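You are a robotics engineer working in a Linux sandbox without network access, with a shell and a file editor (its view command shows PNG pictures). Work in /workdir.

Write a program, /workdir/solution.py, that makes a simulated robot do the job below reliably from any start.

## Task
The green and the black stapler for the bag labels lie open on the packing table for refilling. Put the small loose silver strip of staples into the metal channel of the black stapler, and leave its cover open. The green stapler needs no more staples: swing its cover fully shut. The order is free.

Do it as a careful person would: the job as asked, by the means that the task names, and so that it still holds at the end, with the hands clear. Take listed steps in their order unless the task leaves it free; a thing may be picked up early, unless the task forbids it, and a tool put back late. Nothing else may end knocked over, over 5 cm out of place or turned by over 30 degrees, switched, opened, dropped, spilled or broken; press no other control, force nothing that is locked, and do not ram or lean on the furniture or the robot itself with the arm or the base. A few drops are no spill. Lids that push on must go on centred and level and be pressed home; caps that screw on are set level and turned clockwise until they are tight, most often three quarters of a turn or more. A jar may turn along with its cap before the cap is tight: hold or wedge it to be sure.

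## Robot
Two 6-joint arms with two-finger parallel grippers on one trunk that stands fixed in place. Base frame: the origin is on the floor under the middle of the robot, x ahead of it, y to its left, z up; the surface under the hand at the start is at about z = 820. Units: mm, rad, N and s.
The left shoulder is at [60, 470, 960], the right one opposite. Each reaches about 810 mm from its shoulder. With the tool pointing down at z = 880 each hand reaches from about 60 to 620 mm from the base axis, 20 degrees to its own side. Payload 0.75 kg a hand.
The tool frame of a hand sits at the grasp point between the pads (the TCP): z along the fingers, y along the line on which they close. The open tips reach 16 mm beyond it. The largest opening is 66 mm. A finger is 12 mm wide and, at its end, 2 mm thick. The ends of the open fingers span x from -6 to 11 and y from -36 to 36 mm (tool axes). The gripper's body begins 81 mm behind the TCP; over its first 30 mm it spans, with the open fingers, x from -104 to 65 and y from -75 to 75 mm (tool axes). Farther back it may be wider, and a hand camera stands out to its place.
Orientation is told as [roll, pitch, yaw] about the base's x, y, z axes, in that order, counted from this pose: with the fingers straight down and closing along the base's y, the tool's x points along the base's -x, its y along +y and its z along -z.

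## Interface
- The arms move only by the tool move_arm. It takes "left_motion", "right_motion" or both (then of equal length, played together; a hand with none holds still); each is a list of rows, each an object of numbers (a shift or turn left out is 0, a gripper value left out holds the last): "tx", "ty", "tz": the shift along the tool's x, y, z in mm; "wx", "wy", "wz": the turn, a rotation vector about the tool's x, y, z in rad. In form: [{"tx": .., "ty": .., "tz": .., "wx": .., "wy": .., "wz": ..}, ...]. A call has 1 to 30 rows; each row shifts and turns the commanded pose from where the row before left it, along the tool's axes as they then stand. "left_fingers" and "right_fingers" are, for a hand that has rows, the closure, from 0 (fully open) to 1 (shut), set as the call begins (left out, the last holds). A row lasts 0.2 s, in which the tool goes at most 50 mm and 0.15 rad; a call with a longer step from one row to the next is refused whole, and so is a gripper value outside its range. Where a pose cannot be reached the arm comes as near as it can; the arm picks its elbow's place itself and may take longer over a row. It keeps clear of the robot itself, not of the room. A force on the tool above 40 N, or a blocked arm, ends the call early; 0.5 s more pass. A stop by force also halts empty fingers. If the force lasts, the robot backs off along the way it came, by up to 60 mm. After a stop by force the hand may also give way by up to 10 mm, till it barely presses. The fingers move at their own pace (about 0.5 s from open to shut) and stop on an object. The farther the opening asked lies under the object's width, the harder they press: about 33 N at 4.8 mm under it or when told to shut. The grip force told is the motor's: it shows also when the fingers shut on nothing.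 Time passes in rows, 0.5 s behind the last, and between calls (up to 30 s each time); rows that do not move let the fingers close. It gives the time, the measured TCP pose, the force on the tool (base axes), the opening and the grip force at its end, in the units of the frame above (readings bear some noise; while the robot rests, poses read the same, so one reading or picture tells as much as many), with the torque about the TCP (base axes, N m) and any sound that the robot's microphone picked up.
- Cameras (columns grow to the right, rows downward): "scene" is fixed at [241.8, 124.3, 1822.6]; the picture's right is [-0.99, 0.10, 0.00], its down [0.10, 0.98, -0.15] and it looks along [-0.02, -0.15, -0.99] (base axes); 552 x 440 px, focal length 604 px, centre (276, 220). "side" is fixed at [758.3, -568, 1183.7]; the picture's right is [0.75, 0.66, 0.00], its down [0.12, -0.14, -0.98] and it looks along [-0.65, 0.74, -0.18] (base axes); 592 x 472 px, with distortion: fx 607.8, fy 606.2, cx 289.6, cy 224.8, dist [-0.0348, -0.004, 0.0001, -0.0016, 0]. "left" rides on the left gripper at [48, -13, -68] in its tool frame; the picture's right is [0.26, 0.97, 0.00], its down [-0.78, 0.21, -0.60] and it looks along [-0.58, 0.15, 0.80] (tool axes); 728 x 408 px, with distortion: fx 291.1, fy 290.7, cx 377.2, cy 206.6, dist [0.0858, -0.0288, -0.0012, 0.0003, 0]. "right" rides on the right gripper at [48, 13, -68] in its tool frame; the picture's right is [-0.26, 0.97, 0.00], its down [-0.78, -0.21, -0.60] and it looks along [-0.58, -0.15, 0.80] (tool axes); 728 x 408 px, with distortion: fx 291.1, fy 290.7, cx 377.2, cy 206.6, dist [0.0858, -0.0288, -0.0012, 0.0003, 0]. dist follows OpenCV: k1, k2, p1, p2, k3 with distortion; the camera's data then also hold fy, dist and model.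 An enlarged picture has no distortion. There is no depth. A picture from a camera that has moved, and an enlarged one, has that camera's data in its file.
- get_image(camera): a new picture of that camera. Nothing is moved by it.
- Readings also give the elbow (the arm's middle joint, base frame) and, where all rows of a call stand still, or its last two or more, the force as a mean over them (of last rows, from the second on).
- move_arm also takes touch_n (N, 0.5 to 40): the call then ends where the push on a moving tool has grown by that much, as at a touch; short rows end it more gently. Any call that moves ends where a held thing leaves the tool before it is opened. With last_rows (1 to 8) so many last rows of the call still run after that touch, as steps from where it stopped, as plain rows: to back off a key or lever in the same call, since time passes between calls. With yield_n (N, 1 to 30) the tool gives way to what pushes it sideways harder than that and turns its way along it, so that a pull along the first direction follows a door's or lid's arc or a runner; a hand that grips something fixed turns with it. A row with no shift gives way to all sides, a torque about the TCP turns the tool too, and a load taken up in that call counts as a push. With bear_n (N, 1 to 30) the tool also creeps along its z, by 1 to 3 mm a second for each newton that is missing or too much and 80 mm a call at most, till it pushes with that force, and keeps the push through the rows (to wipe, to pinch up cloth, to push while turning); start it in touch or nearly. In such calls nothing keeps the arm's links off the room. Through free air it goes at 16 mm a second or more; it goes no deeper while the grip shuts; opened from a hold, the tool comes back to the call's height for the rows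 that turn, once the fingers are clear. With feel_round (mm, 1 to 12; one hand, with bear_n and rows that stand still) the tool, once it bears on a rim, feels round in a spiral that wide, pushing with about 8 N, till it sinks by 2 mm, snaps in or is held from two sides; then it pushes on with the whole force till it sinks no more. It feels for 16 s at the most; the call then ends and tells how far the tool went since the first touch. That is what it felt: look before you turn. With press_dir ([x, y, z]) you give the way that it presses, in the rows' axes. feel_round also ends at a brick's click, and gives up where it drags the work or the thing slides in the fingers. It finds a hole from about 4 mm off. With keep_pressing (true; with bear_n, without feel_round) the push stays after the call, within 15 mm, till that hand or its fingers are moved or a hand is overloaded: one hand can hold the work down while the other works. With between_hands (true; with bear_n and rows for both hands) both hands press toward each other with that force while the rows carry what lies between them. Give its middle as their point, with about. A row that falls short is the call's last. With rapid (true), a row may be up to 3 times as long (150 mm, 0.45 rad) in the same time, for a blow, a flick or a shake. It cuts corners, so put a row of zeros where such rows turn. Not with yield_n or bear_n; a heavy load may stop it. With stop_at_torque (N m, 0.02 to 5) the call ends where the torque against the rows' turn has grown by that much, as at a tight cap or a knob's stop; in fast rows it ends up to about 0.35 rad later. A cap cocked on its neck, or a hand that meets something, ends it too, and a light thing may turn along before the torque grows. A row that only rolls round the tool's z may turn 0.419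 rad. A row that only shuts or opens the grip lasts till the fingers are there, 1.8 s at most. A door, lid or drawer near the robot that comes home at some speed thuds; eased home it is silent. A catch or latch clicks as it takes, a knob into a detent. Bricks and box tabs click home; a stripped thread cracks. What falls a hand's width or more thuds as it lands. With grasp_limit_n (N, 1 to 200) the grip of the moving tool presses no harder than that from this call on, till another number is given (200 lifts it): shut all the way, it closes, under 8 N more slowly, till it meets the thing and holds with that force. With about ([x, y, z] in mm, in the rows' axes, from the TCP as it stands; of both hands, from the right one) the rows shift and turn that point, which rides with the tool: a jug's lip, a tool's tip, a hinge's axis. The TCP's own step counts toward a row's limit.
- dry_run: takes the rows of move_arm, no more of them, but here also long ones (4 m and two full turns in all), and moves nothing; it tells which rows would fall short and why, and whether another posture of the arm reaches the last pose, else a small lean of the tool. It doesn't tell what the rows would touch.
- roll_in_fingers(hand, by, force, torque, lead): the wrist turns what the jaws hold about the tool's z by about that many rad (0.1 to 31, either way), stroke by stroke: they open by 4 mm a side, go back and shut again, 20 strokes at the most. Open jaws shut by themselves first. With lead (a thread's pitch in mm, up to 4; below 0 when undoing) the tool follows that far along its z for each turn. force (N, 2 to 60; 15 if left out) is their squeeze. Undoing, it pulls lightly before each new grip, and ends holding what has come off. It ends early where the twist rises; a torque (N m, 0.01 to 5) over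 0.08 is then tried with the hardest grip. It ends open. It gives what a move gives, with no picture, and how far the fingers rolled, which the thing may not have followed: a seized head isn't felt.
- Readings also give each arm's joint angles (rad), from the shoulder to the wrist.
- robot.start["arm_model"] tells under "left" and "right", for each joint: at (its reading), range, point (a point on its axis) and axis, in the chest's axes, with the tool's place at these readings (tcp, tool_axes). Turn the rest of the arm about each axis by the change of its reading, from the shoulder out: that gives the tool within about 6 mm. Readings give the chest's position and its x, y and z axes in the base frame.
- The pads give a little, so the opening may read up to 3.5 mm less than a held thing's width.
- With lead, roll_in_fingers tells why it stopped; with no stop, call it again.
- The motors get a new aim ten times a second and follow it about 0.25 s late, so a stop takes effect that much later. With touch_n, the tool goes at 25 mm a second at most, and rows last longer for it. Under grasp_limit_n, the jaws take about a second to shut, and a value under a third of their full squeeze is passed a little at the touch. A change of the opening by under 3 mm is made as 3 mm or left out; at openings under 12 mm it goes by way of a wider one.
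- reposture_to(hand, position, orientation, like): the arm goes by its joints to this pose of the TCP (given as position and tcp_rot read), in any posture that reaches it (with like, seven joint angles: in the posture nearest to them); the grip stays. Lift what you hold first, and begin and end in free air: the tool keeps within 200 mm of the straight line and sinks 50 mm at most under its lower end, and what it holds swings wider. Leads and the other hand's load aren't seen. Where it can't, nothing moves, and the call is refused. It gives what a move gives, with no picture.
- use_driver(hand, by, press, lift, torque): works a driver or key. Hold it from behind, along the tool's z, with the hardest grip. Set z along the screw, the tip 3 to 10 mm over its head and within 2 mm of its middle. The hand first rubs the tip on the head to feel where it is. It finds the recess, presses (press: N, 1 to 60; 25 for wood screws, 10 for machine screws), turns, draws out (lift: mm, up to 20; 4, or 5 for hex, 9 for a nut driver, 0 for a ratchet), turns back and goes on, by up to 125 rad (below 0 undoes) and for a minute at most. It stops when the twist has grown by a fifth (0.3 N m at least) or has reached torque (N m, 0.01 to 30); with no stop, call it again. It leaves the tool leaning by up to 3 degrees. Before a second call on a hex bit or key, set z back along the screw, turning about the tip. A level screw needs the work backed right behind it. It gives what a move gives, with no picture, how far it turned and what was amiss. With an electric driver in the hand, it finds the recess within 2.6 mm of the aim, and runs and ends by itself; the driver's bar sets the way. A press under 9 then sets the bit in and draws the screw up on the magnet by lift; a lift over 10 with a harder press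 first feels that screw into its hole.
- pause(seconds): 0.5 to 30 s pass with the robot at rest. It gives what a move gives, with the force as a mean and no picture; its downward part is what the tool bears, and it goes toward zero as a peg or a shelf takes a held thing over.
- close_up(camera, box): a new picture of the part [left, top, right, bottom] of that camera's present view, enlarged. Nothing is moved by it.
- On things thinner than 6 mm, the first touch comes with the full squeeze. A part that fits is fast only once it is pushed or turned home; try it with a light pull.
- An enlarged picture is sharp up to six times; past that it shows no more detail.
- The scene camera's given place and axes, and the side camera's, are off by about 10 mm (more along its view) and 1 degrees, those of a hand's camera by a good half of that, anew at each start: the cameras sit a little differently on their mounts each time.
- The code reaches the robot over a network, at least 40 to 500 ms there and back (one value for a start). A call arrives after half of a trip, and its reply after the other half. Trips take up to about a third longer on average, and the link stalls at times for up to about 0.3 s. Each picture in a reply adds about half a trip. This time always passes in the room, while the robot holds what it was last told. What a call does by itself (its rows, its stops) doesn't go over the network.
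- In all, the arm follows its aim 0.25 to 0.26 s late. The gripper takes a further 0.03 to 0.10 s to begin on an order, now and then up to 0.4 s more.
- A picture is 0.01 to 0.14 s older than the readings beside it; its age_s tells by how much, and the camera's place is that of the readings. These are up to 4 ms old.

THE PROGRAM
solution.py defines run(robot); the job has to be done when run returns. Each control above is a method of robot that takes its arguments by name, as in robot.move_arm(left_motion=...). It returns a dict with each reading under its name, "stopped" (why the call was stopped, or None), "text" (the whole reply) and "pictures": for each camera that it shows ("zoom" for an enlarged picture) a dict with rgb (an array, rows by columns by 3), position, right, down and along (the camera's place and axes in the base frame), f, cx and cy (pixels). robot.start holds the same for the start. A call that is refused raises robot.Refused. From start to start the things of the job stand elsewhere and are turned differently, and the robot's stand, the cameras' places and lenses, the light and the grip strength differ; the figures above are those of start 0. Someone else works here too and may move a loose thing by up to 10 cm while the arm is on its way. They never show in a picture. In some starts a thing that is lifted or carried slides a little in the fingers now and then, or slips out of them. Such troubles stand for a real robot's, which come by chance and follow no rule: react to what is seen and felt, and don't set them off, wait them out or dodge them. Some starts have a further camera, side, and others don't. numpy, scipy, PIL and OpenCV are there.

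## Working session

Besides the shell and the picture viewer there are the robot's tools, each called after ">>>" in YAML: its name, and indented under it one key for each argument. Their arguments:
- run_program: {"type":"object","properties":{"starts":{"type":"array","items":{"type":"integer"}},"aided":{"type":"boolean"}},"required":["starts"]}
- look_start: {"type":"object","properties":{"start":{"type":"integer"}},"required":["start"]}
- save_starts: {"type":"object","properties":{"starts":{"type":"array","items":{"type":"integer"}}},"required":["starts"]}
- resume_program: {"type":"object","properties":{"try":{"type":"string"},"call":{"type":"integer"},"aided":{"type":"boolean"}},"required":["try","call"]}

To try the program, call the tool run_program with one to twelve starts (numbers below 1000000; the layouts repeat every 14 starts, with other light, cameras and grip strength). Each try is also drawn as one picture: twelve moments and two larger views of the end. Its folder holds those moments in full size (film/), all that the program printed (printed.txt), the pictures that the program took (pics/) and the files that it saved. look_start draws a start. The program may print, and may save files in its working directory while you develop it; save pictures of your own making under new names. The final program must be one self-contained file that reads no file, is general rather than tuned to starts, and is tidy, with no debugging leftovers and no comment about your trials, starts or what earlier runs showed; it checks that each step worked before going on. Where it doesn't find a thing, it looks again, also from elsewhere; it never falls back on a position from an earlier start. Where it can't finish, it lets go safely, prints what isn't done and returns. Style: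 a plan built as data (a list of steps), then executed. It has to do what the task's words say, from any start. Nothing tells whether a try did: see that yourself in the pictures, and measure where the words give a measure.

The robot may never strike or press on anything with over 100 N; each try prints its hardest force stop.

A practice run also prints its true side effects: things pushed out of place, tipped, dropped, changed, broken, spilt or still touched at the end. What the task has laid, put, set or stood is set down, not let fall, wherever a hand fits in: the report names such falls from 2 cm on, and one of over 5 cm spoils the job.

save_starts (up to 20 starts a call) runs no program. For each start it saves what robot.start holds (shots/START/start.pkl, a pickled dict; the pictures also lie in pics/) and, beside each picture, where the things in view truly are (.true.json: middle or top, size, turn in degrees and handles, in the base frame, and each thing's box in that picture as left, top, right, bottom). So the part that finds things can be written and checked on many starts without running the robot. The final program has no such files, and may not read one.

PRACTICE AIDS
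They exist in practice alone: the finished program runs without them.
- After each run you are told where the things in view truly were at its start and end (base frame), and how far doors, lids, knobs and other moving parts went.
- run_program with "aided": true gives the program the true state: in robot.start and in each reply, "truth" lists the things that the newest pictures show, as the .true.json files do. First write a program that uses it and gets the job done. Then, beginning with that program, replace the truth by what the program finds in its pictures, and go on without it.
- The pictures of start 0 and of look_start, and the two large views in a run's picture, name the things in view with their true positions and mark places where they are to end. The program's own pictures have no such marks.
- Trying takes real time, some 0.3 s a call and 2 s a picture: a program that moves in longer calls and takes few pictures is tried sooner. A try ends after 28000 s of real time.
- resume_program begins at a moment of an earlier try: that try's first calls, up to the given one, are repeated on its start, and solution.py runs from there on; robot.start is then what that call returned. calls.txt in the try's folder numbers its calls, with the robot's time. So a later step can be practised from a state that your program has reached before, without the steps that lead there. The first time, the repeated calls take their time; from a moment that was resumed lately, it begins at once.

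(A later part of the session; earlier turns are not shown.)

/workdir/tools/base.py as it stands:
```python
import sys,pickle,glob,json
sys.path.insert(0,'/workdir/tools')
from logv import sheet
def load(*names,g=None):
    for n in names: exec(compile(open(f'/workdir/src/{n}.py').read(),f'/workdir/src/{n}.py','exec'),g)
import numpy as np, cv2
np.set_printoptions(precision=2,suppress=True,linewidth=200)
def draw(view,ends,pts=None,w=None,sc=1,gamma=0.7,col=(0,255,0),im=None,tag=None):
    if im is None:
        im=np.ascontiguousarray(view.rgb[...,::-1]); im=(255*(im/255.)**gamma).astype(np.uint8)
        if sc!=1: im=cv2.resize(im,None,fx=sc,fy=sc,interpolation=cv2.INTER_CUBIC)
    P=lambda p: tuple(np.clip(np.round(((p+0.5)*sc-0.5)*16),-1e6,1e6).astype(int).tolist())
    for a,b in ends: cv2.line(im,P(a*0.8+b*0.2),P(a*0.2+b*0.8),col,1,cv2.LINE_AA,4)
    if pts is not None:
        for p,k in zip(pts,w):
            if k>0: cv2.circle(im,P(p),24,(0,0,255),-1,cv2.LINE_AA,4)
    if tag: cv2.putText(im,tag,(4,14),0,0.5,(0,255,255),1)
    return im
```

```bash
cd /workdir && cat src/b_view.py src/c_things.py
```

```text
TABLE = 820.0
STEP, LINE, GREY_RIM, GREEN_RIM = range(4)      # Kinds of edge: any step, a glint, outlines against the wood.
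RANDOM = np.random.default_rng(0)


class View:
    """An undistorted picture with the pose of its camera (x right, y down, z along the view)."""

    def __init__(self, picture):
        self.f, self.centre = picture["f"], np.array([picture["cx"], picture["cy"]]) - 0.5
        self.rgb, self.free = picture["rgb"], np.ones(picture["rgb"].shape[:2], np.float32)
        if picture.get("dist") is not None:
            lens = lambda fy: np.array([[self.f, 0, self.centre[0]], [0, fy, self.centre[1]], [0, 0, 1]])
            dist = np.array(picture["dist"], float)
            self.rgb, self.free = (cv2.undistort(image, lens(picture["fy"]), dist, None, lens(self.f))
                                   for image in (self.rgb, self.free))
        axes = np.column_stack([picture["right"], picture["down"], picture["along"]])
        self.frame = pose(picture["position"], Rotation.from_matrix(axes).as_matrix())
        self.size = np.array(self.rgb.shape[1::-1])
        self.soft = cv2.GaussianBlur(self.rgb.astype(np.float32), (0, 0), 0.7) + 8

    def pixels(self, points, frame=None):
        """Where points appear, with the camera at its own pose or at the given one."""
        local = carry(inverse(self.frame if frame is None else frame), points)
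        return local[..., :2] / np.maximum(local[..., 2:], 1.0) * self.f + self.centre

    def hide(self, points, frame, margin):
        """Marks what a convex body with these corners covers as not to be used."""
        hull = cv2.convexHull(np.clip(self.pixels(points, frame), -2e4, 2e4).astype(np.int32))
        cv2.fillConvexPoly(self.free, hull, 0)
        cv2.polylines(self.free, [hull], True, 0, 2 * int(margin) + 1)


def sample(image, pixels, outside=0.0):
    """The image's values at any array of pixel positions."""
    flat = np.asarray(pixels, np.float32).reshape(-1, 2)
    padded = np.zeros((-(-len(flat) // 1024) * 1024, 2), np.float32)
    padded[:len(flat)] = np.clip(flat, -1e4, 1e4)
    values = cv2.remap(image, padded.reshape(-1, 1024, 2), None, cv2.INTER_LINEAR,
                       borderMode=cv2.BORDER_CONSTANT, borderValue=(outside,) * 4)
    return values.reshape(-1, *image.shape[2:])[:len(flat)].reshape(np.shape(pixels)[:-1] + image.shape[2:])


def block(xs, ys, zs):
    """All points that have one of the given values in each coordinate."""
    return np.stack(np.meshgrid(xs, ys, zs, indexing="ij"), -1).reshape(-1, 3).astype(float)


def split(edges, length):
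    """Cuts edges (pairs of points) into pieces of about that length."""
    pieces = []
    for start, end in np.asarray(edges, float):
        knots = np.linspace(start + (end - start) * 0.04, end - (end - start) * 0.04,
                            max(1, round(np.linalg.norm(end - start) / length)) + 1)
        pieces += zip(knots[:-1], knots[1:])
    return np.array(pieces).reshape(-1, 2, 3)


def outline(view, corners, frame):
    """The pairs of a convex body's corners that form its outline, each with the outside on the side of its normal."""
    order = cv2.convexHull(view.pixels(corners, frame).astype(np.float32), clockwise=True, returnPoints=False).ravel()
    return np.stack([order, np.roll(order, -1)], 1)


def covered(corners, pixels):
    """Which of the pixels lie within the convex hull of the corner pixels."""
    hull = cv2.convexHull(corners.astype(np.float32))
    return np.array([cv2.pointPolygonTest(hull, (float(x), float(y)), False) > 0 for x, y in pixels], bool)


def across(ends):
    """Unit normals of image segments."""
    run = ends[..., 1, :] - ends[..., 0, :]
    return run[..., ::-1] * [-1, 1] / np.maximum(np.linalg.norm(run, axis=-1, keepdims=True), 1e-6)


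def misses(ends, pixels):
    """Signed distances of pixels from the lines through image segments."""
    return ((pixels - ends[:, 0]) * across(ends)).sum(-1)


def edge_profiles(view, ends, kinds, reach):
    """For each image segment the strength of its kind of edge at each half pixel across it (NaN where it is hidden)."""
    shifts = np.arange(-2 * reach - 4, 2 * reach + 5) / 2
    along = ends[:, None, 0] + np.linspace(0.05, 0.95, 12)[:, None] * (ends[:, None, 1] - ends[:, None, 0])
    grid = along[:, :, None] + shifts[:, None] * across(ends)[:, None, None]
    colours = sample(view.soft, grid, 8.0).mean(1)
    colours /= colours.mean(1, keepdims=True)
    at = lambda values, offset: values[:, 4 + offset:values.shape[1] - 4 + offset]
    steps, light = at(colours, 1) - at(colours, -1), colours.mean(-1)
    brighter, warmer = steps.mean(-1), steps @ [2, 0, -2]
    strength = np.choose(kinds[:, None], [
        np.hypot(brighter, warmer),
        np.maximum(at(light, 0) - np.maximum(at(light, -4), at(light, 4)), 0),
        np.hypot(0.5 * brighter, np.maximum(warmer, 0)),
        np.maximum(steps @ [1, -2, 1], 0)])
    seen = sample(view.free, grid).min(1) > 0.99
    return shifts[4:-4], np.where(at(seen, -4) & at(seen, 4), strength, np.nan)


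def find_edges(view, ends, kinds, reach):
    """The clearest edge near each image segment: a pixel on it, its weight, and whether the segment is in sight."""
    shifts, strength = edge_profiles(view, ends, kinds, int(np.ceil(2 * reach)) + 1)
    peak = (strength[:, 1:-1] > strength[:, :-2]) & (strength[:, 1:-1] >= strength[:, 2:])
    merit = np.where(peak, np.sqrt(strength[:, 1:-1]) * np.exp(-0.5 * (shifts[1:-1] / reach) ** 2), 0)
    best, rows, found = merit.argmax(1) + 1, np.arange(len(ends)), peak.any(1)
    before, top, after = (np.where(found, strength[rows, best + k], 0) for k in (-1, 0, 1))
    shift = shifts[best] + 0.25 * (before - after) / np.minimum(before - 2 * top + after, -1e-9)
    weight = np.clip((top - 0.02) / 0.05, 0, 1)
    return ends.mean(1) + shift[:, None] * across(ends), weight, ~np.isnan(strength[:, len(shifts) // 2])


class Belief:
    """A Gaussian estimate of some parameters."""

    def __init__(self, mean, cov):
        self.mean = np.array(mean, float)
        self.cov = np.diag(np.square(cov)).astype(float) if np.ndim(cov) == 1 else cov
        self.root = np.linalg.cholesky(self.cov)

    def loosened(self, spread):
        return Belief(self.mean, self.cov + np.diag(np.square(spread)))

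    def measured(self, residuals, guess=None):
        """The estimate after a measurement whose residuals are in standard deviations."""
        start = np.zeros(len(self.mean)) if guess is None else np.linalg.solve(self.root, guess - self.mean)
        fit = least_squares(lambda z: np.r_[z, residuals(self.mean + self.root @ z)], start, method="lm", max_nfev=400)
        return Belief(self.mean + self.root @ fit.x, self.root @ np.linalg.inv(fit.jac.T @ fit.jac) @ self.root.T)


def search_edges(view, belief, place, kinds, guess, spread):
    """The parameters within spread standard deviations of the guess that put most of the segments on edges."""
    ends = place(guess)
    slopes = np.array([misses(ends, place(guess + 0.02 * column).mean(1)) / 0.02 for column in belief.root.T])
    width = np.linalg.norm(slopes, axis=0) * spread
    reach = int(np.clip(3 * width.max(), 4, 120))
    strength = edge_profiles(view, ends, kinds, reach)[1]
    merit = np.where(np.isnan(strength), 0.15, np.minimum(strength / 0.12, 1.5) ** 0.8)
    offset, rows = np.linalg.solve(belief.root, guess - belief.mean), np.arange(len(ends))
    cloud = RANDOM.normal(0, spread, (12000, len(guess)))
    metric = slopes @ slopes.T / len(ends)
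    for blur in np.geomspace(max(np.median(width) / 4, 1.0), 0.6, 7):
        smooth = ndimage.gaussian_filter1d(ndimage.maximum_filter1d(merit, 2 * int(blur) + 1, axis=1), 1.5 * blur, axis=1)
        index = np.clip(np.rint(2 * (cloud @ slopes + reach)).astype(int), 0, 4 * reach)
        score = smooth[rows, index].sum(1) * 60 / len(ends) - 0.25 * ((cloud + offset) ** 2).sum(1)
        best = cloud[np.argsort(-score)[:150]]
        precision = metric * len(guess) / blur ** 2 + np.eye(len(guess)) / (0.4 * spread) ** 2
        jitter = np.linalg.cholesky(np.linalg.inv(precision))
        cloud = np.vstack([best, np.repeat(best, 30, 0) + RANDOM.normal(size=(4500, len(guess))) @ jitter.T])
    return guess + belief.root @ best[0]


def match_edges(view, belief, place, kinds, noise):
    """Fits the image segments place(parameters) to the picture, each good to noise pixels.

    Gives the new estimate and, for each segment, how well it lies on an edge (0 to 1; NaN where it is hidden)."""
    guess = belief.mean
    for spread in (1.0, 0.3):
        guess = search_edges(view, belief, place, kinds, guess, spread)
    for reach in (2.0, 1.2):
        pixels, weight, _ = find_edges(view, place(guess), kinds, reach * max(noise, 1.0))

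        def residuals(x):
            miss = misses(place(x), pixels) / noise
            return 0.6 * weight * miss / (1 + miss ** 2) ** 0.25

        result = belief.measured(residuals, guess)
        guess = result.mean
    pixels, weight, seen = find_edges(view, place(guess), kinds, max(noise, 1.0))
    return result, np.where(seen, weight * (np.abs(misses(place(guess), pixels)) < 1 + noise), np.nan)


GREY, DARK, GREEN, WOOD, NOT_WOOD = range(5)


def colour_classes(view):
    """How well each pixel suits each of the five colour classes."""
    red, green, blue = np.moveaxis(np.log(view.soft), -1, 0)
    ramp = lambda values, zero, one: np.clip((values - zero) / (one - zero), 0, 1)
    warmth, lime, light = red - blue, green - red, (red + green + blue) / 3
    wood = (warmth > 0.25) & (lime > -0.35) & (lime < 0) & (view.free > 0.99)
    usual = [np.median(values[wood]) if wood.any() else 0.5 for values in (warmth, lime, light)]
    greenish = ramp(lime - usual[1], 0.15, 0.28) * ramp(green - blue, 0.25, 0.45)
    grey = ramp(warmth, 0.6 * usual[0], 0.25 * usual[0]) * (1 - greenish)
    dark = grey * ramp(light - usual[2], 0.1, -0.3)
    wood = (1 - grey) * (1 - greenish) * ramp(lime - usual[1], -0.25, -0.12)
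    classes = np.dstack([grey, dark, greenish, wood, 1 - wood]).astype(np.float32)
    classes[view.free < 0.99] = 0.4
    return classes


def lying(x, y, yaw):
    """The frame of something that lies on the table."""
    return pose([x, y, TABLE], turn(Z * yaw))


def hinged(points, angle):
    """Points of a part that turns about a stapler's pivot, at that angle or at each of several."""
    cos, sin = np.cos(angle)[..., None], np.sin(angle)[..., None]
    along, side, up = np.moveaxis(points, -1, 0)
    return np.stack([along * cos - up * sin, side + 0 * cos, along * sin + up * cos + Stapler.PIVOT], -1)


def rectangle(first, last, half, height):
    """The four edges of a level rectangle, the outside on the side of their normals when seen from above."""
    corners = np.array([[first, -half, height], [last, -half, height], [last, half, height], [first, half, height]])
    return np.stack([corners, np.roll(corners, -1, 0)], 1)


def mirrored(points):
    """The points of a thing's right side, followed by those of its left side in reverse order."""
    return np.vstack([points, np.array(points)[::-1] * [1, -1, 1]])


class Strip:
    """The strip of staples in one way of lying, its origin on the table under its middle. Parameters: x, y, yaw."""
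    name, LENGTH, WIDTH, HEIGHT, WIRE = "strip of staples", 25.0, 9.3, 5.0, 0.5
    coarse, least_score, least_support = np.array([1.5, 1.5, 0.08]), 0.55, 0.7
    bounds = np.array([[], []])

    def __init__(self, way):
        end = self.LENGTH / 2
        self.width, self.height = (self.HEIGHT, self.WIDTH) if way == "sideways" else (self.WIDTH, self.HEIGHT)
        self.anchor, self.marks = Z * self.height, block([-12, 12], [0], [self.height])
        self.slack = 0.15 if way == "sideways" else 0.03
        top, floor = (rectangle(-end, end, self.width / 2, height) for height in (self.height, self.WIRE))
        floor_ends = split(floor[[1, 3]] * [1, 0.7, 1], 1.5)
        if way == "upright":        # Pieces of its outline, each set with the face against which it doesn't show.
            self.parts = [(split(top, 2.5), None)]
        elif way == "sideways":
            self.parts = [(split(top, 1.5), floor[:, 0]), (floor_ends, top[:, 0]),
                          *((split(floor[[k]], 3.0), np.vstack([top[:, 0], floor[2 - k]])) for k in (0, 2))]
        else:
            self.parts = [(split(top[[0, 2]], 2.5), None), (floor_ends, None)]

    def body(self, params=None):
        return block([-self.LENGTH / 2, self.LENGTH / 2], [-self.width / 2, self.width / 2], [0, self.height])

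    def patches(self, params):
        """Groups of points, each with the colour class that it shows."""
        around = np.vstack([block([-12, -4, 4, 12], [-10, 10], [3]), block([-19, 19], [-4, 4], [3])])
        return [(block([-10, -5, 0, 5, 10], np.array([-0.27, 0, 0.27]) * self.width, [self.height]), GREY), (around, WOOD)]

    def edges(self, view, camera, params):
        """A function from the parameters to pieces of edge in the thing's frame, and their kinds."""
        hidden = lambda pieces, face: covered(view.pixels(face, camera), view.pixels(pieces.mean(1), camera))
        shown = np.vstack([pieces if face is None else pieces[~hidden(pieces, face)] for pieces, face in self.parts])
        return lambda _: shown, np.full(len(shown), GREY_RIM)


class Stapler:
    """A stapler, its origin under the pivot. Parameters: x, y, yaw, the angles of the cover and of the magazine."""
    PIVOT, WALL, FLOOR = 19.0, -2.5, -9.0       # The pivot's height; the channel's heights over the pivot's line.
    RISE, OPEN, SHUT = np.radians([14, 139, 18.5])
    anchor, marks = np.array([30, 0, 22]), block([0, 100], [0], [20])
    slack, least_score, least_support = 0.1, 0.5, 0.6

    def __init__(self, name, length, colour, lowest):
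        self.name, self.length, self.colour = name, length, colour
        self.bounds = np.array([[lowest, self.RISE], [self.OPEN, self.RISE]])
        self.coarse = np.array([3, 3, 0.04, min((self.OPEN - lowest) / 4, 0.06), 0.002])
        self.base = mirrored([[16, -12.4, 6.5], [length - 22, -12.4, 5.4], [length, -12.4, 3.9]])
        self.magazine = block([5, length - 6.8], [-6.9, 6.9], [self.WALL, -10.7])
        self.cover = mirrored([[along, -11.2, up] for along, up in (
            (5, -2.7), (length - 7, -2.7), (length - 0.5, 2.3), (length - 2.5, 9), (length - 24, 12.5), (5, 13))])

    def body(self, params):
        """Points all over the stapler, in its frame."""
        spots = np.linspace(-13, self.length, 18)
        return np.vstack([block(spots, [-13, 13], [6]), block([-13, 0, 13], [-15, 15], [19, 31]),
                          hinged(block(spots[2:] - 7, [-7, 7], [self.WALL]), params[4]),
                          hinged(block(spots[2:], [-12, 0, 12], [-3, 13]), params[3])])

    def hide(self, view, camera, params):
        """Marks what the stapler covers in the picture, taken from that pose in its frame, as not to be used."""
        for corners in (self.base, hinged(self.magazine, params[4]), hinged(self.cover, params[3])):
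            view.hide(corners, camera, 1)

    def patches(self, params):
        """Groups of points, each with the colour class that it shows."""
        spots = np.linspace(18, self.length - 10, 7)
        metal = np.vstack([hinged(block(spots, [-3, 3], [-4]), self.RISE), block(spots, [-8, 8], [5])])
        nose = np.vstack([hinged(block([self.length - 14], [-3, 3], [-4]), self.RISE),
                          block([self.length - 6], [-8, 8], [4])])
        around = np.vstack([block(spots, [-30, 30], [15]), block([self.length + 25], [-8, 8], [20])])
        cover = hinged(block(spots + 4, [-7, 7], [5]), params[:, 3])
        beside = hinged(np.vstack([block(spots[2:], [-24, 24], [5]), block([self.length + 14], [-6, 6], [5])]), params[:, 3])
        behind = block([-30, -45, -60], [-6, 6], [10]) + X * self.length * np.minimum(np.cos(params[:, 3, None, None]), 0)
        return [(metal, NOT_WOOD), (nose, NOT_WOOD), (around, WOOD), (cover, self.colour), (beside, WOOD), (behind, WOOD)]

    def edges(self, view, camera, params):
        """A function from the parameters to pieces of edge in the thing's frame, and their kinds."""
        front = self.length - 6.8
        walls = rectangle(16, front, 6.85, self.WALL)
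        cover, magazine = hinged(self.cover, params[3]), hinged(self.magazine, params[4])
        rim = GREEN_RIM if self.colour == GREEN else GREY_RIM
        parts = [(None, split(np.stack([self.base[:-1], self.base[1:]], 1), 7), GREY_RIM, [cover, magazine]),
                 (3, split(self.cover[outline(view, cover, camera)], 7), rim, []),
                 (4, split(walls[[0, 2]], 7), STEP, [cover]),
                 (4, split(walls[[1]], 3), GREY_RIM, [cover]),
                 (4, split(rectangle(front - 15.5, front, 4.5, self.FLOOR + 5)[[3]], 3), STEP, [cover])]
        if view.f / np.linalg.norm(camera[:3, 3] - self.anchor) > 4:
            parts += [(4, split(rectangle(16, front - 3, 5.7, self.WALL)[[0, 2]], 4), LINE, [cover]),
                      (4, split(rectangle(12, 29.6, 4.4, -7)[:3], 3), LINE, [cover])]
        swung = lambda hinge, pieces, x: pieces if hinge is None else hinged(pieces, x[hinge])
        shown, kinds = [], []
        for hinge, pieces, kind, screens in parts:
            middles = view.pixels(swung(hinge, pieces, params).mean(1), camera)
            seen = pieces[:, :, 0].min(1) > 11
            for screen in screens:
                seen &= ~covered(view.pixels(screen, camera), middles)
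            shown.append((hinge, pieces[seen]))
            kinds += [kind] * seen.sum()
        return lambda x: np.concatenate([swung(hinge, pieces, x) for hinge, pieces in shown]), np.array(kinds)


def spot(view, thing, low, high):
    """The parameters between the bounds with which the thing's colours suit the picture best, and a score from 0 to 1."""
    low, high = np.array(low, float), np.array(high, float)
    classes = colour_classes(view)
    scale = view.f / abs(view.frame[2, 3] - TABLE)
    maps = [cv2.GaussianBlur(classes[..., k], (0, 0), max(0.8 * scale, 0.3)) for k in range(5)]

    def project(points, params):
        cos, sin = np.cos(params[:, 2:3]), np.sin(params[:, 2:3])
        x, y, z = np.moveaxis(points, -1, 0)
        return view.pixels(np.stack([params[:, :1] + x * cos - y * sin, params[:, 1:2] + x * sin + y * cos,
                                     TABLE + z + 0 * cos], -1))

    def scores(params):
        fits = [sample(maps[colour], project(points, params), 0.3).mean(1) for points, colour in thing.patches(params)]
        return np.prod(fits, 0) ** (2 / len(fits))

    cloud = RANDOM.uniform(low, high, (400000, len(low)))
    middles = project(thing.anchor[None], cloud)[:, 0]
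    nearby = cv2.blur(maps[WOOD], (int(70 * scale) + 1,) * 2)
    cloud = cloud[np.argsort(-np.minimum(sample(maps[NOT_WOOD], middles), 0.6) * np.minimum(sample(nearby, middles), 0.3),
                             kind="stable")[:30000]]
    for step in (3.0, 2.0, 1.2, 0.7, 0.4, 0.2):
        best = cloud[np.argsort(-scores(cloud))[:200]]
        jitter = RANDOM.normal(size=(4000, len(low))) * thing.coarse * step / 1.5
        cloud = np.vstack([best, np.clip(np.repeat(best, 20, 0) + jitter, low, high)])
    return best[0], scores(best[:1])[0]


def legs_up(view, camera):
    """Whether a strip seen lengthwise from that pose in its frame lies on its back: its legs then stand out beyond it."""
    points = block(-np.sign(camera[0, 3]) * np.linspace(13.3, 14.5, 7), np.arange(-80, 81) / 10, [Strip.HEIGHT])
    silvery = np.log(sample(view.soft, view.pixels(points, camera), 8.0)).reshape(7, -1, 3).mean(0) @ [-0.7, 0.3, 1.3]
    ridges = silvery[12:-12] - np.maximum(silvery[:-24], silvery[24:])
    return min(ridges[:35].max(), ridges[-35:].max()) > 0.13


def strip_end(view, frame):
    """For each place along the channel of the stapler at that frame, how clearly the end of a seated strip shows there.

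    Seen from the pivot's side, its top is bright against the shade under it, across the whole width and for some
    millimetres on, unlike a glint. Places that the picture doesn't show give NaN."""
    along = np.arange(27, 88, 0.2)
    points = hinged(block(along, np.linspace(-3.2, 3.2, 9), [Stapler.FLOOR + Strip.HEIGHT]), Stapler.RISE)
    pixels = view.pixels(carry(frame, points)).reshape(len(along), -1, 2)
    light = np.where(sample(view.free, pixels) > 0.99, np.log(sample(view.soft, pixels, 8.0).mean(-1)), np.nan)
    stretches = sliding_window_view(light, 19, axis=0)
    steps = stretches[..., 6:].min(-1) - stretches[..., 0]
    return sliding_window_view(steps, 7, axis=0).max(-1).min(1)
```

```bash
cd /workdir && cat src/d_hand.py; ls runs | tail -8; cut -c1-170 runs/036_start9/dev.txt | head -150
```

```text
FINGER_END = np.array([[5, 0, 0], [5, 1.5, 0], [-5, 0, 0], [-5, 1.5, 0]])
FINGER_RISE = np.array([[0.21, 0.107, -1], [0.2, 0.45, -1], [-0.34, 0.09, -1], [-0.34, 0.45, -1]])
# Corners (x, distance from the middle in y, height over the tips) of the parts behind the fingers.
HAND_BOXES = np.array([
    [[-22, 0, 85], [22, 77, 115]],
    [[-37, 0, 100], [37, 45, 240]],
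    [[20, 0, 80], [68, 28, 112]],
    [[-114, 0, 103], [-30, 27, 152]]])


def fingers(opening, length):
    """The corners of the last part of each finger, in the hand's frame."""
    corners = np.vstack([FINGER_END, FINGER_END + FINGER_RISE * length]) + Y * opening / 2
    return corners * [1, -1, 1], corners


def adjusted(frame, error):
    """The frame shifted by error[:3] and turned about its origin by error[3:6], both in its parent's axes."""
    return pose(frame[:3, 3] + error[:3], turn(error[3:6]) @ frame[:3, :3])


def fit_fingers(view, belief, mount, opening):
    """Refines the estimate of how the camera sits on the hand by the outline of the fingers."""
    pieces = []
    for corners in fingers(opening, 24):
        pairs = outline(view, corners, adjusted(mount, belief.mean))
        pieces += list(split(corners[pairs[pairs.min(1) < 4]], 3))
    pieces = np.array(pieces)
    return match_edges(view, belief, lambda x: view.pixels(pieces, adjusted(mount, x)), np.full(len(pieces), GREY_RIM), 0.7)


def clearance(points, frame, opening):
    """How far the nearest of the points lies from a hand at that pose (0 or less inside it)."""
    local = carry(inverse(frame), points)
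    x, y, height = local[:, 0], np.abs(local[:, 1]), -local[:, 2]
    rise = np.minimum(height, 60)
    finger = np.max([-height, height - 90, (x - 5 - 0.35 * rise) / 1.06, (-5 - 0.37 * rise - x) / 1.06,
                     (y - opening / 2 - 1.5 - 0.45 * rise) / 1.1], 0)
    spots = np.stack([x, y, height], 1)[:, None]
    outside = np.maximum(np.maximum(HAND_BOXES[:, 0] - spots, spots - HAND_BOXES[:, 1]), 0)
    return min(finger.min(), np.linalg.norm(outside, axis=-1).min())


class Hand(Arm):
    """An arm with its camera."""

    def __init__(self, robot, side):
        super().__init__(robot, side)
        self.nominal = inverse(self.pose) @ View(robot.start["pictures"][side]).frame
        self.mount, self.calibrated = self.nominal, False
        self.lens = View(robot.start["pictures"][side])
        self.error, self.doubt = np.zeros(6), 0.06

    def look(self, points=None, margin=10.0, masked=True):
        """A picture from the hand's camera, enlarged to the points (in the hand's frame) if there are any."""
        if points is None:
            view = View(self.robot.get_image(camera=self.side)["pictures"][self.side])
        else:
            pixels, size = self.lens.pixels(points, self.mount), self.lens.size
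            low, high = np.clip(pixels.min(0) - margin, 0, size), np.clip(pixels.max(0) + margin, 0, size)
            half = size / 2 * np.clip(((high - low) / size).max(), 1 / 6, 1)
            middle = np.clip((low + high) / 2, half, size - half)
            box = np.rint(np.r_[middle - half, middle + half]).astype(int).tolist()
            view = View(self.robot.close_up(camera=self.side, box=box)["pictures"]["zoom"])
        view.hand = view.frame @ inverse(self.nominal)
        if masked:
            for corners in fingers(self.opening, 55):
                view.hide(corners, self.mount, 1.2 * view.f / self.lens.f + 1)
        return view

    def calibrate(self):
        """Finds how the camera sits on the hand from pictures of the fingers at two openings."""
        belief, good = Belief(np.zeros(6), [5.5] * 3 + [0.008] * 3), True
        for opening in (66.0, 12.0):
            self.grip(opening)
            view = self.look(np.vstack(fingers(opening, 8)), 50, masked=False)
            belief, support = fit_fingers(view, belief, self.nominal, self.opening)
            good &= np.nansum(support) > 0.6 * len(support)
        if good:
            self.mount, self.calibrated = adjusted(self.nominal, belief.mean), True

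    def eased(self, frame, point, bend=1.1):
        """The pose, swung about the point toward the shoulder as far as it takes to keep the elbow well bent."""
        axis = np.cross(point - self.chain.points[0], Z)
        for angle in np.arange(0, 0.8, 0.04):
            swung = about(point, axis * angle / np.linalg.norm(axis)) @ frame
            if self.chain.ease(swung) > bend:
                break
        return swung

    def aimed(self, point, yaw, distance):
        """A pose from which the camera sees the point, above the fingertips, at that distance."""
        frame = tool_pose((0, 0, 0), yaw)
        ray = X * 25 - self.mount[:3, 3]
        frame[:3, 3] = point - carry(frame, self.mount[:3, 3] + ray * distance / np.linalg.norm(ray))
        return self.eased(frame, point)

    def bearing(self, point):
        """The direction from the shoulder to the point."""
        return np.arctan2(*(point - self.chain.points[0])[1::-1])


class Track:
    """Where a thing lies, estimated together with the error of the pose that the hand reads near it.

    The estimate holds the error's shift and turn, then the thing's parameters."""

    def __init__(self, hand, thing, params):
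        self.hand, self.thing, self.seen_from = hand, thing, None
        self.belief = Belief(np.r_[hand.error, params], np.r_[[6] * 3, [hand.doubt] * 3, 100, 100, 1, thing.coarse[3:]])

    @property
    def params(self):
        return self.belief.mean[6:]

    @property
    def frame(self):
        return lying(*self.params[:3])

    def true(self, read):
        return adjusted(read, self.belief.mean)

    def read(self, true):
        return adjusted(true, -self.belief.mean)

    def loosen(self, spread):
        """Allows for a move of the thing by about that much in each parameter."""
        self.belief = self.belief.loosened(np.r_[np.zeros(6), spread])

    def look(self, points, margin):
        """A picture enlarged to these points of the thing, with a margin in mm."""
        points = carry(inverse(self.true(self.hand.pose)) @ self.frame, points)
        return self.hand.look(points, margin * self.hand.lens.f / np.linalg.norm(points.mean(0) - self.hand.mount[:3, 3]))

    def camera(self, view, x):
        """The camera's pose in the thing's frame."""
        return inverse(lying(*x[6:9])) @ adjusted(view.hand, x) @ self.hand.mount

    def advance(self, view):
        """Allows for the change of the hand's error since the last picture."""
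        if self.seen_from is not None:
            way = np.linalg.norm(view.hand[:3, 3] - self.seen_from[:3, 3])
            angle = np.linalg.norm(turn_of(inverse(self.seen_from) @ view.hand))
            shift, spin = 0.3 + 0.02 * way + 8 * angle, 0.002 + 0.0001 * way + 0.02 * angle
            self.belief = self.belief.loosened(np.r_[shift, shift, min(shift, 5), [spin] * 3, np.zeros(len(self.params))])
        self.seen_from = view.hand
        view.frame = self.true(view.hand) @ self.hand.mount

    def locate(self, view, low, high):
        """Places the thing roughly, by its colours, between these bounds of its parameters; False if it isn't there."""
        self.advance(view)
        params, score = spot(view, self.thing, low, high)
        if score < self.thing.least_score:
            return False
        marks = self.thing.marks
        seen = view.pixels(carry(lying(*params[:3]), marks))
        size = view.f / np.linalg.norm(lying(*params[:3])[:3, 3] - view.frame[:3, 3]) * self.thing.coarse[0]
        cov = self.belief.cov.copy()
        cov[6:], cov[:, 6:] = 0, 0
        cov[6:, 6:] = np.diag(np.square(np.r_[100, 100, 1, 2 * self.thing.coarse[3:]]))
        self.belief = Belief(np.r_[self.belief.mean[:6], params], cov).measured(
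            lambda x: (view.pixels(marks, self.camera(view, x)) - seen).ravel() / size)
        self.loosen(1.5 * self.thing.coarse)
        return True

    def confirm(self, view):
        """Whether the edges of the thing just located are there. From afar they don't make its place any surer."""
        rough, found = self.belief, self.match(view)
        self.belief = Belief((self.belief.mean + rough.mean) / 2, rough.cov)
        return found

    def fit(self, view, thing):
        """The estimate that the picture gives if it shows this thing, and the share of the thing's edges that it shows."""
        camera = self.camera(view, self.belief.mean)
        pieces, kinds = thing.edges(view, camera, self.params)
        if len(kinds) < 8:
            return self.belief, 0.0
        noise = np.hypot(0.4, thing.slack * view.f / np.linalg.norm(camera[:3, 3] - thing.anchor))
        place = lambda x: view.pixels(pieces(x[6:]), self.camera(view, x))
        belief, support = match_edges(view, self.belief, place, kinds, noise)
        support = support[np.isfinite(support) & (kinds != LINE)]
        return belief, support.sum() / max(len(support), 12)

    def match(self, view):
        """Fits the thing's edges to the picture; False, and nothing learnt, if they aren't there at the table's height."""
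        self.advance(view)
        belief, support = self.fit(view, self.thing)
        if support < self.thing.least_support or abs(belief.mean[2]) > 22:
            return False
        self.belief = belief
        view.frame = self.true(view.hand) @ self.hand.mount
        if np.sqrt(np.diag(belief.cov)[3:6]).max() < 0.025:
            self.hand.error, self.hand.doubt = belief.mean[:6] * [0, 0, 1, 1, 1, 1], 0.03
        return True
035_start7
035_start8
036_start0
036_start1
036_start10
036_start2
036_start3
036_start9
> survey 0.0 0.0
> overview 0.0 0.0
  spot s 0.99 [248. 238.] 
  spot b 1.00 [313.  28.] 
  spot g 1.00 [ 305. -196.] 
  calibrate True [-6.6  5.8  4.5]
  spot b 0.85 [343.  34.] 
  0b ok 0.97 z1.0 tip=[ -0.1 -30.8 195.1] d=[4.5 2.4 0.8] e=0.8 [-1.1  2.   0.1] p=[339.  35.] [-49.1 139.7  14. ]
  1b ok 0.95 z2.2 tip=[-37.2  -1.6 202.2] d=[10.5  5.7  8.8] e=9.3 [0.3 4.7 0.8] p=[329.  38.] [-48.5 140.5  13.9]
  2b ok 0.87 z2.1 tip=[ 37.9  11.1 220.4] d=[-2.7 -1.8 -5.9] e=3.3 [-1.2  3.9  0.9] p=[332.  36.] [-47.3 141.4  14. ]
> inspect_channel 23.6 8.7
  3b ok 0.98 z2.2 tip=[ 39.5   2.9 118.2] d=[-10.4   2.5  -0.9] e=2.4 [-2.1  2.9  1.5] p=[332.  35.] [-47.3 141.5  14.1]
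  end 0.03 at 83.0 from 31
  4b ok 0.99 z1.6 tip=[35.4  2.2 60.6] d=[-0.3  0.7 -0.5] e=1.9 [-2.1  2.6  1.9] p=[332.  35.] [-47.2 141.5  14.1]
  end 0.05 at 32.0 from 28
  5b ok 0.96 z1.6 tip=[69.   2.  48.4] d=[ 1.1 -0.9 -0.2] e=1.7 [-2.   2.8  2.5] p=[333.  36.] [-46.6 141.5  14.2]
  end 0.04 at 69.6 from 38
> clear_channel 35.9 8.7
> find_strip 35.9 8.7
  6b FAIL 0.25 z1.0 tip=[-228.5   66.6  197.3] d=[0. 0. 0.] e=1.7 [-2.   2.8  2.5] p=[333.  36.] [-46.6 141.5  14.2]
  spot s 1.00 [267. 241.] 
  7s ok 1.00 z1.0 tip=[ 30.5  23.8 193.4] d=[-0.4 -1.6 -3.9] e=-2.3 [-2.2  3.   2.5] p=[266. 241.] [-214.8]
  spot s 0.32 [287. 211.] 8x
  spot w 1.00 [267. 242.] 
  9w FAIL 0.65 z1.0 tip=[-30.5 -24.6 197.3] d=[0. 0. 0.] e=1.7 [-2.   2.8  2.5] p=[267. 242.] [-34.5]
  spot s 1.00 [267. 241.] 
  10s ok 1.00 z1.0 tip=[ 30.5  23.8 193.4] d=[-0.2 -1.9 -3.9] e=-2.3 [-2.2  3.   2.5] p=[266. 241.] [145.1]
  spot s 0.32 [287. 211.] 11x
  spot w 1.00 [266. 242.] 
  12w FAIL 0.65 z1.0 tip=[ 30.6  24.4 197.3] d=[0. 0. 0.] e=1.7 [-2.   2.8  2.5] p=[266. 242.] [-214.]
  13b FAIL 0.27 z1.0 tip=[-214.3   80.2  192. ] d=[0. 0. 0.] e=1.7 [-2.   2.8  2.5] p=[333.  36.] [-46.6 141.5  14.2]
  spot s 0.23 [227. 277.] 14x
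  spot w 0.26 [228. 279.] 15x
  spot s 0.99 [261. 170.] 
  16s ok 1.00 z1.0 tip=[ 49.9 -43.8 186.8] d=[-2.1  2.2 -5.2] e=-3.5 [-1.3  2.6  2.5] p=[263. 173.] [144.8]
  spot s 0.98 [264. 167.] 
  way_up s [np.float64(1.0), np.float64(0.5)]
  17s ok 1.00 z3.6 tip=[-17.9   2.4  54.4] d=[-1.6 -1.2 -0. ] e=-0.9 [-2.1  2.4  2.5] p=[264. 167.] [-36.4]
> pick_strip 60.8 8.7
  way [ 0. 16.  0.]
  18s ok 1.00 z3.1 tip=[-14.8  -0.7  55.2] d=[-0.1  0.5 -0.4] e=-1.3 [-2.2  2.5  2.4] p=[264. 166.] [-36.5]
  19s ok 1.00 z3.3 tip=[-6.4  0.2 22.8] d=[0.2 0.6 0.3] e=-1.0 [-2.3  2.5  2.3] p=[264. 166.] [-36.8]
  20s ok 1.00 z3.5 tip=[-2.9  1.3  8.4] d=[ 0.2 -0.1  0.3] e=-0.7 [-2.2  2.4  2.4] p=[264. 166.] [-36.7]
  21s ok 1.00 z3.7 tip=[0.9 0.9 2.7] d=[0.  0.1 0.1] e=-0.7 [-2.2  2.4  2.4] p=[264. 166.] [-36.8]
   22held [ 0.8  2.9 16.1] 8.3
> carry_strip 81.1 8.7
  23b FAIL 0.39 z1.7 tip=[68.8  1.7 39.1] d=[0. 0. 0.] e=1.7 [-2.   2.8  2.5] p=[333.  36.] [-46.6 141.5  14.2]
SETBACK carry_strip the black stapler isn't where it was
> let_go 88.7 8.7
> set_down 91.2 8.7
  touch 833.9 830.2/7 829.0/8 828.1/8 827.1/6 825.7/8 825.5/10 825.4/14 825.3/0
   24last [ 0.8  2.9 16.1] 8.3
> survey 115.8 8.7
  spot b 0.87 [327.  43.] 
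  25b ok 0.78 z1.0 tip=[ 19.6  -2.1 205.5] d=[ 6.9  0.5 -0.8] e=0.9 [-0.7  3.2  2.5] p=[323.  48.] [-50.8 139.6  14. ]
  26b ok 0.88 z2.1 tip=[-40.7  -9.3 213.2] d=[-5.7  1.8 13.4] e=14.7 [0.8 5.9 3. ] p=[326.  41.] [-51.9 140.1  14. ]
  27b ok 0.93 z2.1 tip=[ 29.4   3.6 226.4] d=[-1.5 -3.2 -5.2] e=9.5 [1.1 4.8 1.9] p=[328.  40.] [-50.9 140.6  14. ]
> inspect_channel 128.4 8.7
  28b ok 0.97 z2.2 tip=[ 36.8   6.  112.5] d=[-13.9   5.3  -5.1] e=4.4 [-0.6  4.   2.4] p=[328.  40.] [-50.9 140.7  14. ]
  end 0.04 at 71.0 from 28
  29b ok 0.94 z1.6 tip=[33.2  2.1 60.3] d=[-2.4  0.6 -1.5] e=2.9 [-1.5  3.1  2.7] p=[328.  39.] [-50.8 140.7  14.2]
  end 0.06 at 35.2 from 28
  30b ok 0.96 z1.7 tip=[69.  -0.7 52. ] d=[ 0.8 -0.7 -1.2] e=1.7 [-1.9  3.1  2.8] p=[328.  40.] [-50.5 140.7  14.2]
  end 0.04 at 58.0 from 39
> clear_channel 140.4 8.7
> find_strip 140.4 8.7
  31b ok 0.84 z1.0 tip=[-168.1   26.3  195.8] d=[-1.7  3.6  1.6] e=3.3 [-2.1  2.8  2.5] p=[328.  40.] [-50.3 140.7  14.2]
  spot s 1.00 [267. 167.] 
  32s ok 1.00 z1.0 tip=[ 15.4  11.1 191. ] d=[-1.4 -0.3 -4.8] e=-1.5 [-2.   3.   2.5] p=[266. 167.] [144.9]
  spot s 1.00 [267. 165.] 
  way_up s [np.float64(1.0), np.float64(0.62)]
  33s ok 1.00 z3.6 tip=[-15.7   0.5  54.4] d=[ 0.5  0.2 -2.3] e=-1.3 [-2.3  2.6  2.4] p=[267. 165.] [323.7]
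> pick_strip 154.0 8.7
  way [ 0. 16.  0.]
  34s ok 1.00 z3.1 tip=[-13.3  -0.9  56.6] d=[-0.2 -0.  -0.3] e=-1.6 [-2.3  2.5  2.5] p=[267. 165.] [323.8]
  35s ok 1.00 z3.3 tip=[-6.4 -0.  24.5] d=[0.5 0.1 0.7] e=-0.9 [-2.3  2.5  2.7] p=[267. 165.] [323.8]
  36s ok 1.00 z3.5 tip=[-2.1  0.9  9.4] d=[0.2 0.4 0.3] e=-0.5 [-2.3  2.5  2.5] p=[267. 165.] [323.5]
  37s ok 1.00 z3.7 tip=[ 0.4 -0.5  1.9] d=[-0.1 -0.2  0.2] e=-0.3 [-2.2  2.4  2.7] p=[267. 165.] [323.6]
   38held [ 1.9  2.9 16.4] 8.3
> carry_strip 171.1 8.7
  39b FAIL 0.00 z4.9 tip=[-123.1   47.5   43.7] d=[0. 0. 0.] e=1.7 [-1.9  3.1  2.8] p=[328.  40.] [-50.5 140.7  14.2]
SETBACK carry_strip the black stapler isn't where it was
> let_go 177.9 8.7
> set_down 180.8 8.7
  touch 878.5 878.2/0 878.3/7 878.4/10 878.0/9 877.4/7 877.2/7 876.9/6 881.2/-11
   40last [ 1.9  2.9 16.4] 8.3
    ! t=194.4 p=[221.8 410.1 886.8] F=13 op=20.3 elbow=2.93 lag=[280  33   3 -28 -57  40]  heard: thud
    ! t=197.0 p=[207.9 461.6 991.6] F=14 op=20.3 elbow=2.61 lag=[378  12  13 -67 -46 114]  heard: thud, thud
> survey 197.0 8.7
SETBACK survey the left arm can't reach there
> let_go 197.0 8.7
> survey 197.0 8.7
> overview 197.0 8.7
  spot s 0.77 [520. 456.] 
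  spot b 1.00 [314.  24.] 
  spot g 1.00 [ 306. -197.] 
  spot b 0.16 [306.  64.] 41x
  spot b 0.33 [454. 148.] 42x
  spot b 0.22 [318.  96.] 43x
  spot b 0.44 [442. 200.] 44x
  spot b 0.27 [290. 226.] 45x
  spot b 0.50 [426. 318.] 46x
  spot b 0.23 [295. 339.] 47x
  spot b 0.43 [190. 459.] 48x
  spot b 0.33 [394. 301.] 49x
  spot b 0.33 [393. 301.] 50x
  spot b 0.23 [470. 150.] 51x
  spot b 0.27 [549. 270.] 52x
  spot b 0.21 [440.  40.] 53x
  spot b 0.31 [509. 140.] 54x
SETBACK survey the black stapler isn't to be found within reach
> let_go 232.7 8.7
> survey 232.7 8.7
> overview 232.7 8.7
  spot s 0.77 [520. 456.] 
  spot b 1.00 [315.  24.] 
  spot g 1.00 [ 305. -197.] 
  spot b 0.30 [328.  64.] 55x
  spot b 0.34 [207. 164.] 56x
  spot b 0.22 [318.  96.] 57x
  spot b 0.45 [442. 200.] 58x
  spot b 0.26 [290. 231.] 59x
  spot b 0.48 [415. 328.] 60x
  spot b 0.23 [295. 343.] 61x
  spot b 0.43 [190. 459.] 62x
  spot b 0.33 [392. 301.] 63x
  spot b 0.33 [392. 301.] 64x
  spot b 0.23 [470. 152.] 65x
  spot b 0.27 [552. 268.] 66x
  spot b 0.21 [426.  31.] 67x
  spot b 0.31 [508. 140.] 68x
SETBACK survey the black stapler isn't to be found within reach
> let_go 269.6 8.7
> survey 269.6 8.7
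> overview 269.6 8.7
  spot s 0.77 [520. 456.] 
  spot b 1.00 [314.  24.] 
  spot g 1.00 [ 304. -196.] 
  spot b 0.30 [328.  64.] 69x
  spot b 0.38 [446. 161.] 70x
  spot b 0.22 [317.  97.] 71x
  spot b 0.43 [442. 200.] 72x
  spot b 0.27 [290. 229.] 73x
  spot b 0.48 [414. 327.] 74x
  spot b 0.23 [295. 342.] 75x
  spot b 0.43 [190. 459.] 76x
  spot b 0.33 [393. 301.] 77x
  spot b 0.33 [393. 301.] 78x
  spot b 0.23 [470. 150.] 79x
  spot b 0.27 [551. 269.] 80x
```

```bash
cd /workdir && ls runs/036_start9 runs/036_start9/film; cat runs/036_start9/printed.txt; sed -n 1,20p tools/lv.py; grep -n "" runs/036_start9/calls.txt | sed -n '85,150p' | cut -c1-200
```

```text
runs/036_start9:
calls.txt
dev.txt
film
film.png
log.pkl
pics
printed.txt
solution.py

runs/036_start9/film:
00_0s.png
01_21s.png
02_36s.png
03_61s.png
04_89s.png
05_111s.png
06_144s.png
07_171s.png
08_212s.png
09_253s.png
10_294s.png
11_343s.png
carry_strip: the black stapler isn't where it was
carry_strip: the black stapler isn't where it was
survey: the left arm can't reach there
survey: the black stapler isn't to be found within reach
survey: the black stapler isn't to be found within reach
survey: the black stapler isn't to be found within reach
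survey: the black stapler isn't to be found within reach
False
# lv.py RUN cols scale [tags/indices..] : overlays of logged fits
from base import *
def entries(run):
    out=[]
    with open(sorted(glob.glob(f'/workdir/runs/{run}*'))[-1]+'/log.pkl','rb') as f:
        while True:
            try: out.append(pickle.load(f))
            except EOFError: return out
class V: pass
def overlay(e,lines=True,tag=''):
    v=V(); v.rgb=e['rgb']; im=draw(v,[],tag=tag+e['tag'])
    if 'ends' in e and lines:
        s=e['support']; draw(v,e['ends'][s>0.3],im=im); draw(v,e['ends'][s<=0.3],col=(0,0,255),im=im)
    return im
if __name__=='__main__':
    ims=[]
    for run in sys.argv[1].split(','):
        L=entries(run); want=sys.argv[4:]
        for w in want or map(str,range(len(L))):
            raw=w.endswith('r'); w=w[:-1] if raw else w
85:85 146.1 s move_arm
86:86 147.1 s move_arm
87:87 148.4 s pause
88:88 148.7 s get_image
89:89 151.8 s move_arm
90:90 154.0 s move_arm
91:91 154.4 s close_up
92:92 155.0 s close_up
93:93 157.5 s move_arm
94:94 159.1 s move_arm
95:95 159.4 s close_up
96:96 161.4 s move_arm
97:97 161.7 s close_up
98:98 163.3 s move_arm
99:99 163.6 s close_up
100:100 165.2 s move_arm
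101:101 165.4 s close_up
102:102 166.6 s move_arm
103:103 168.2 s move_arm
104:104 169.5 s pause
105:105 171.1 s move_arm
106:106 171.4 s close_up
107:107 174.7 s move_arm
108:108 177.9 s move_arm
109:109 178.2 s close_up
110:110 180.8 s move_arm
111:111 183.3 s move_arm
112:112 184.3 s move_arm
113:113 185.5 s move_arm
114:114 186.7 s move_arm
115:115 187.9 s move_arm
116:116 189.1 s move_arm
117:117 190.3 s move_arm
118:118 191.5 s move_arm
119:119 192.8 s move_arm
120:120 193.1 s close_up
121:121 194.4 s move_arm
122:122 197.0 s move_arm
123:123 200.1 s move_arm
124:124 200.3 s get_image
125:125 206.3 s move_arm
126:126 207.7 s move_arm
127:127 208.0 s get_image
128:128 212.4 s move_arm
129:129 212.7 s get_image
130:130 216.2 s move_arm
131:131 216.4 s get_image
132:132 219.9 s move_arm
133:133 220.2 s get_image
134:134 223.8 s move_arm
135:135 224.1 s get_image
136:136 228.2 s move_arm
137:137 228.4 s get_image
138:138 232.7 s move_arm
139:139 233.0 s get_image
140:140 238.5 s move_arm
141:141 238.8 s get_image
142:142 245.0 s move_arm
143:143 245.3 s get_image
144:144 249.3 s move_arm
145:145 249.6 s get_image
146:146 252.9 s move_arm
147:147 253.2 s get_image
148:148 256.7 s move_arm
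149:149 257.0 s get_image
150:150 260.6 s move_arm
```

View /workdir/runs/036_start9/film.png

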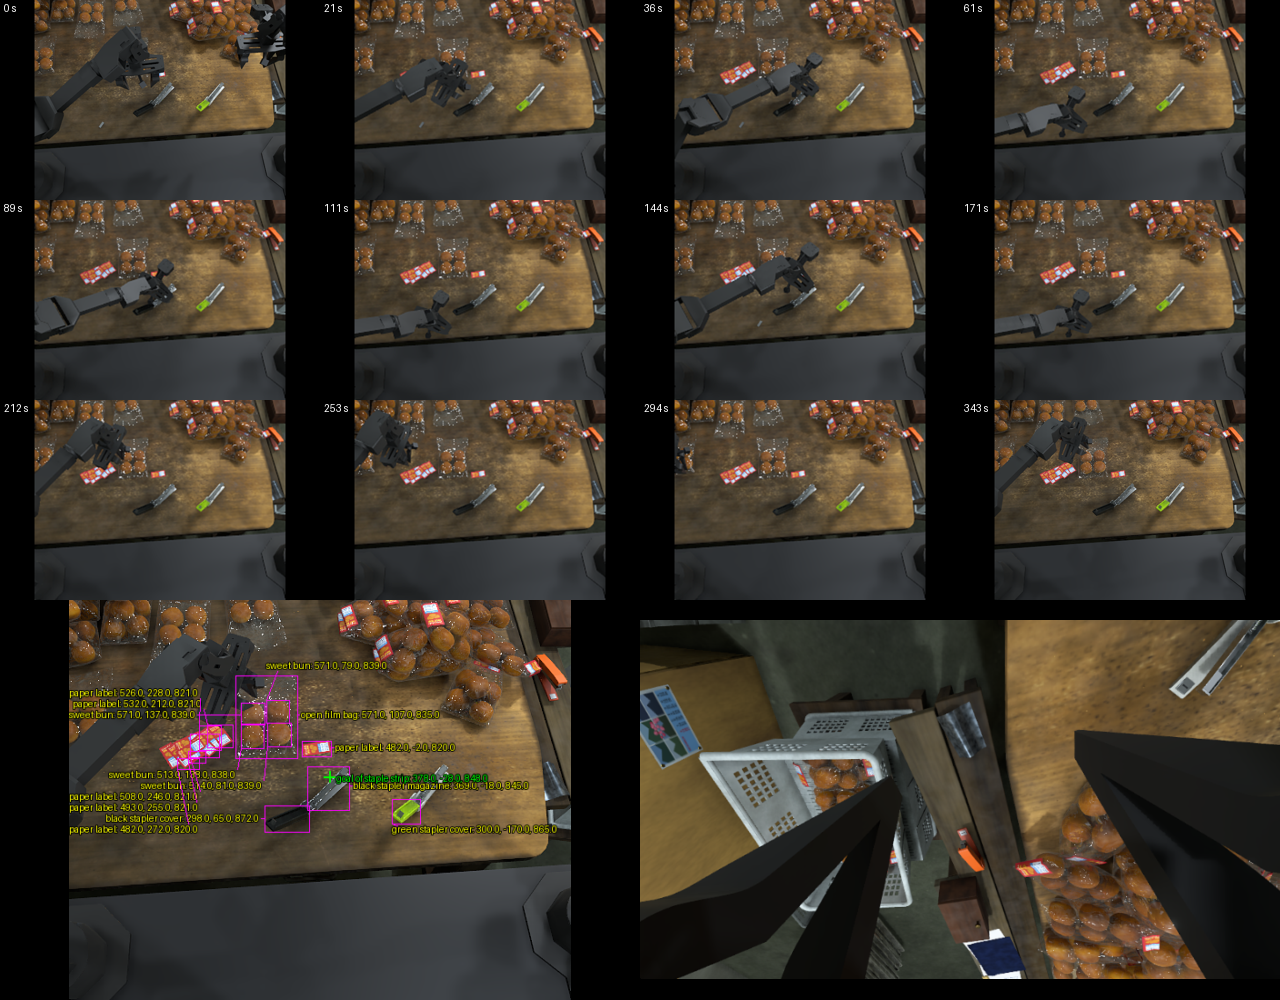

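```bash
cd /workdir/tools && python3 lv.py 036_start9 3 0.7 5 22 23 24 38 39 40 41 42
```

```text
(no output)
```

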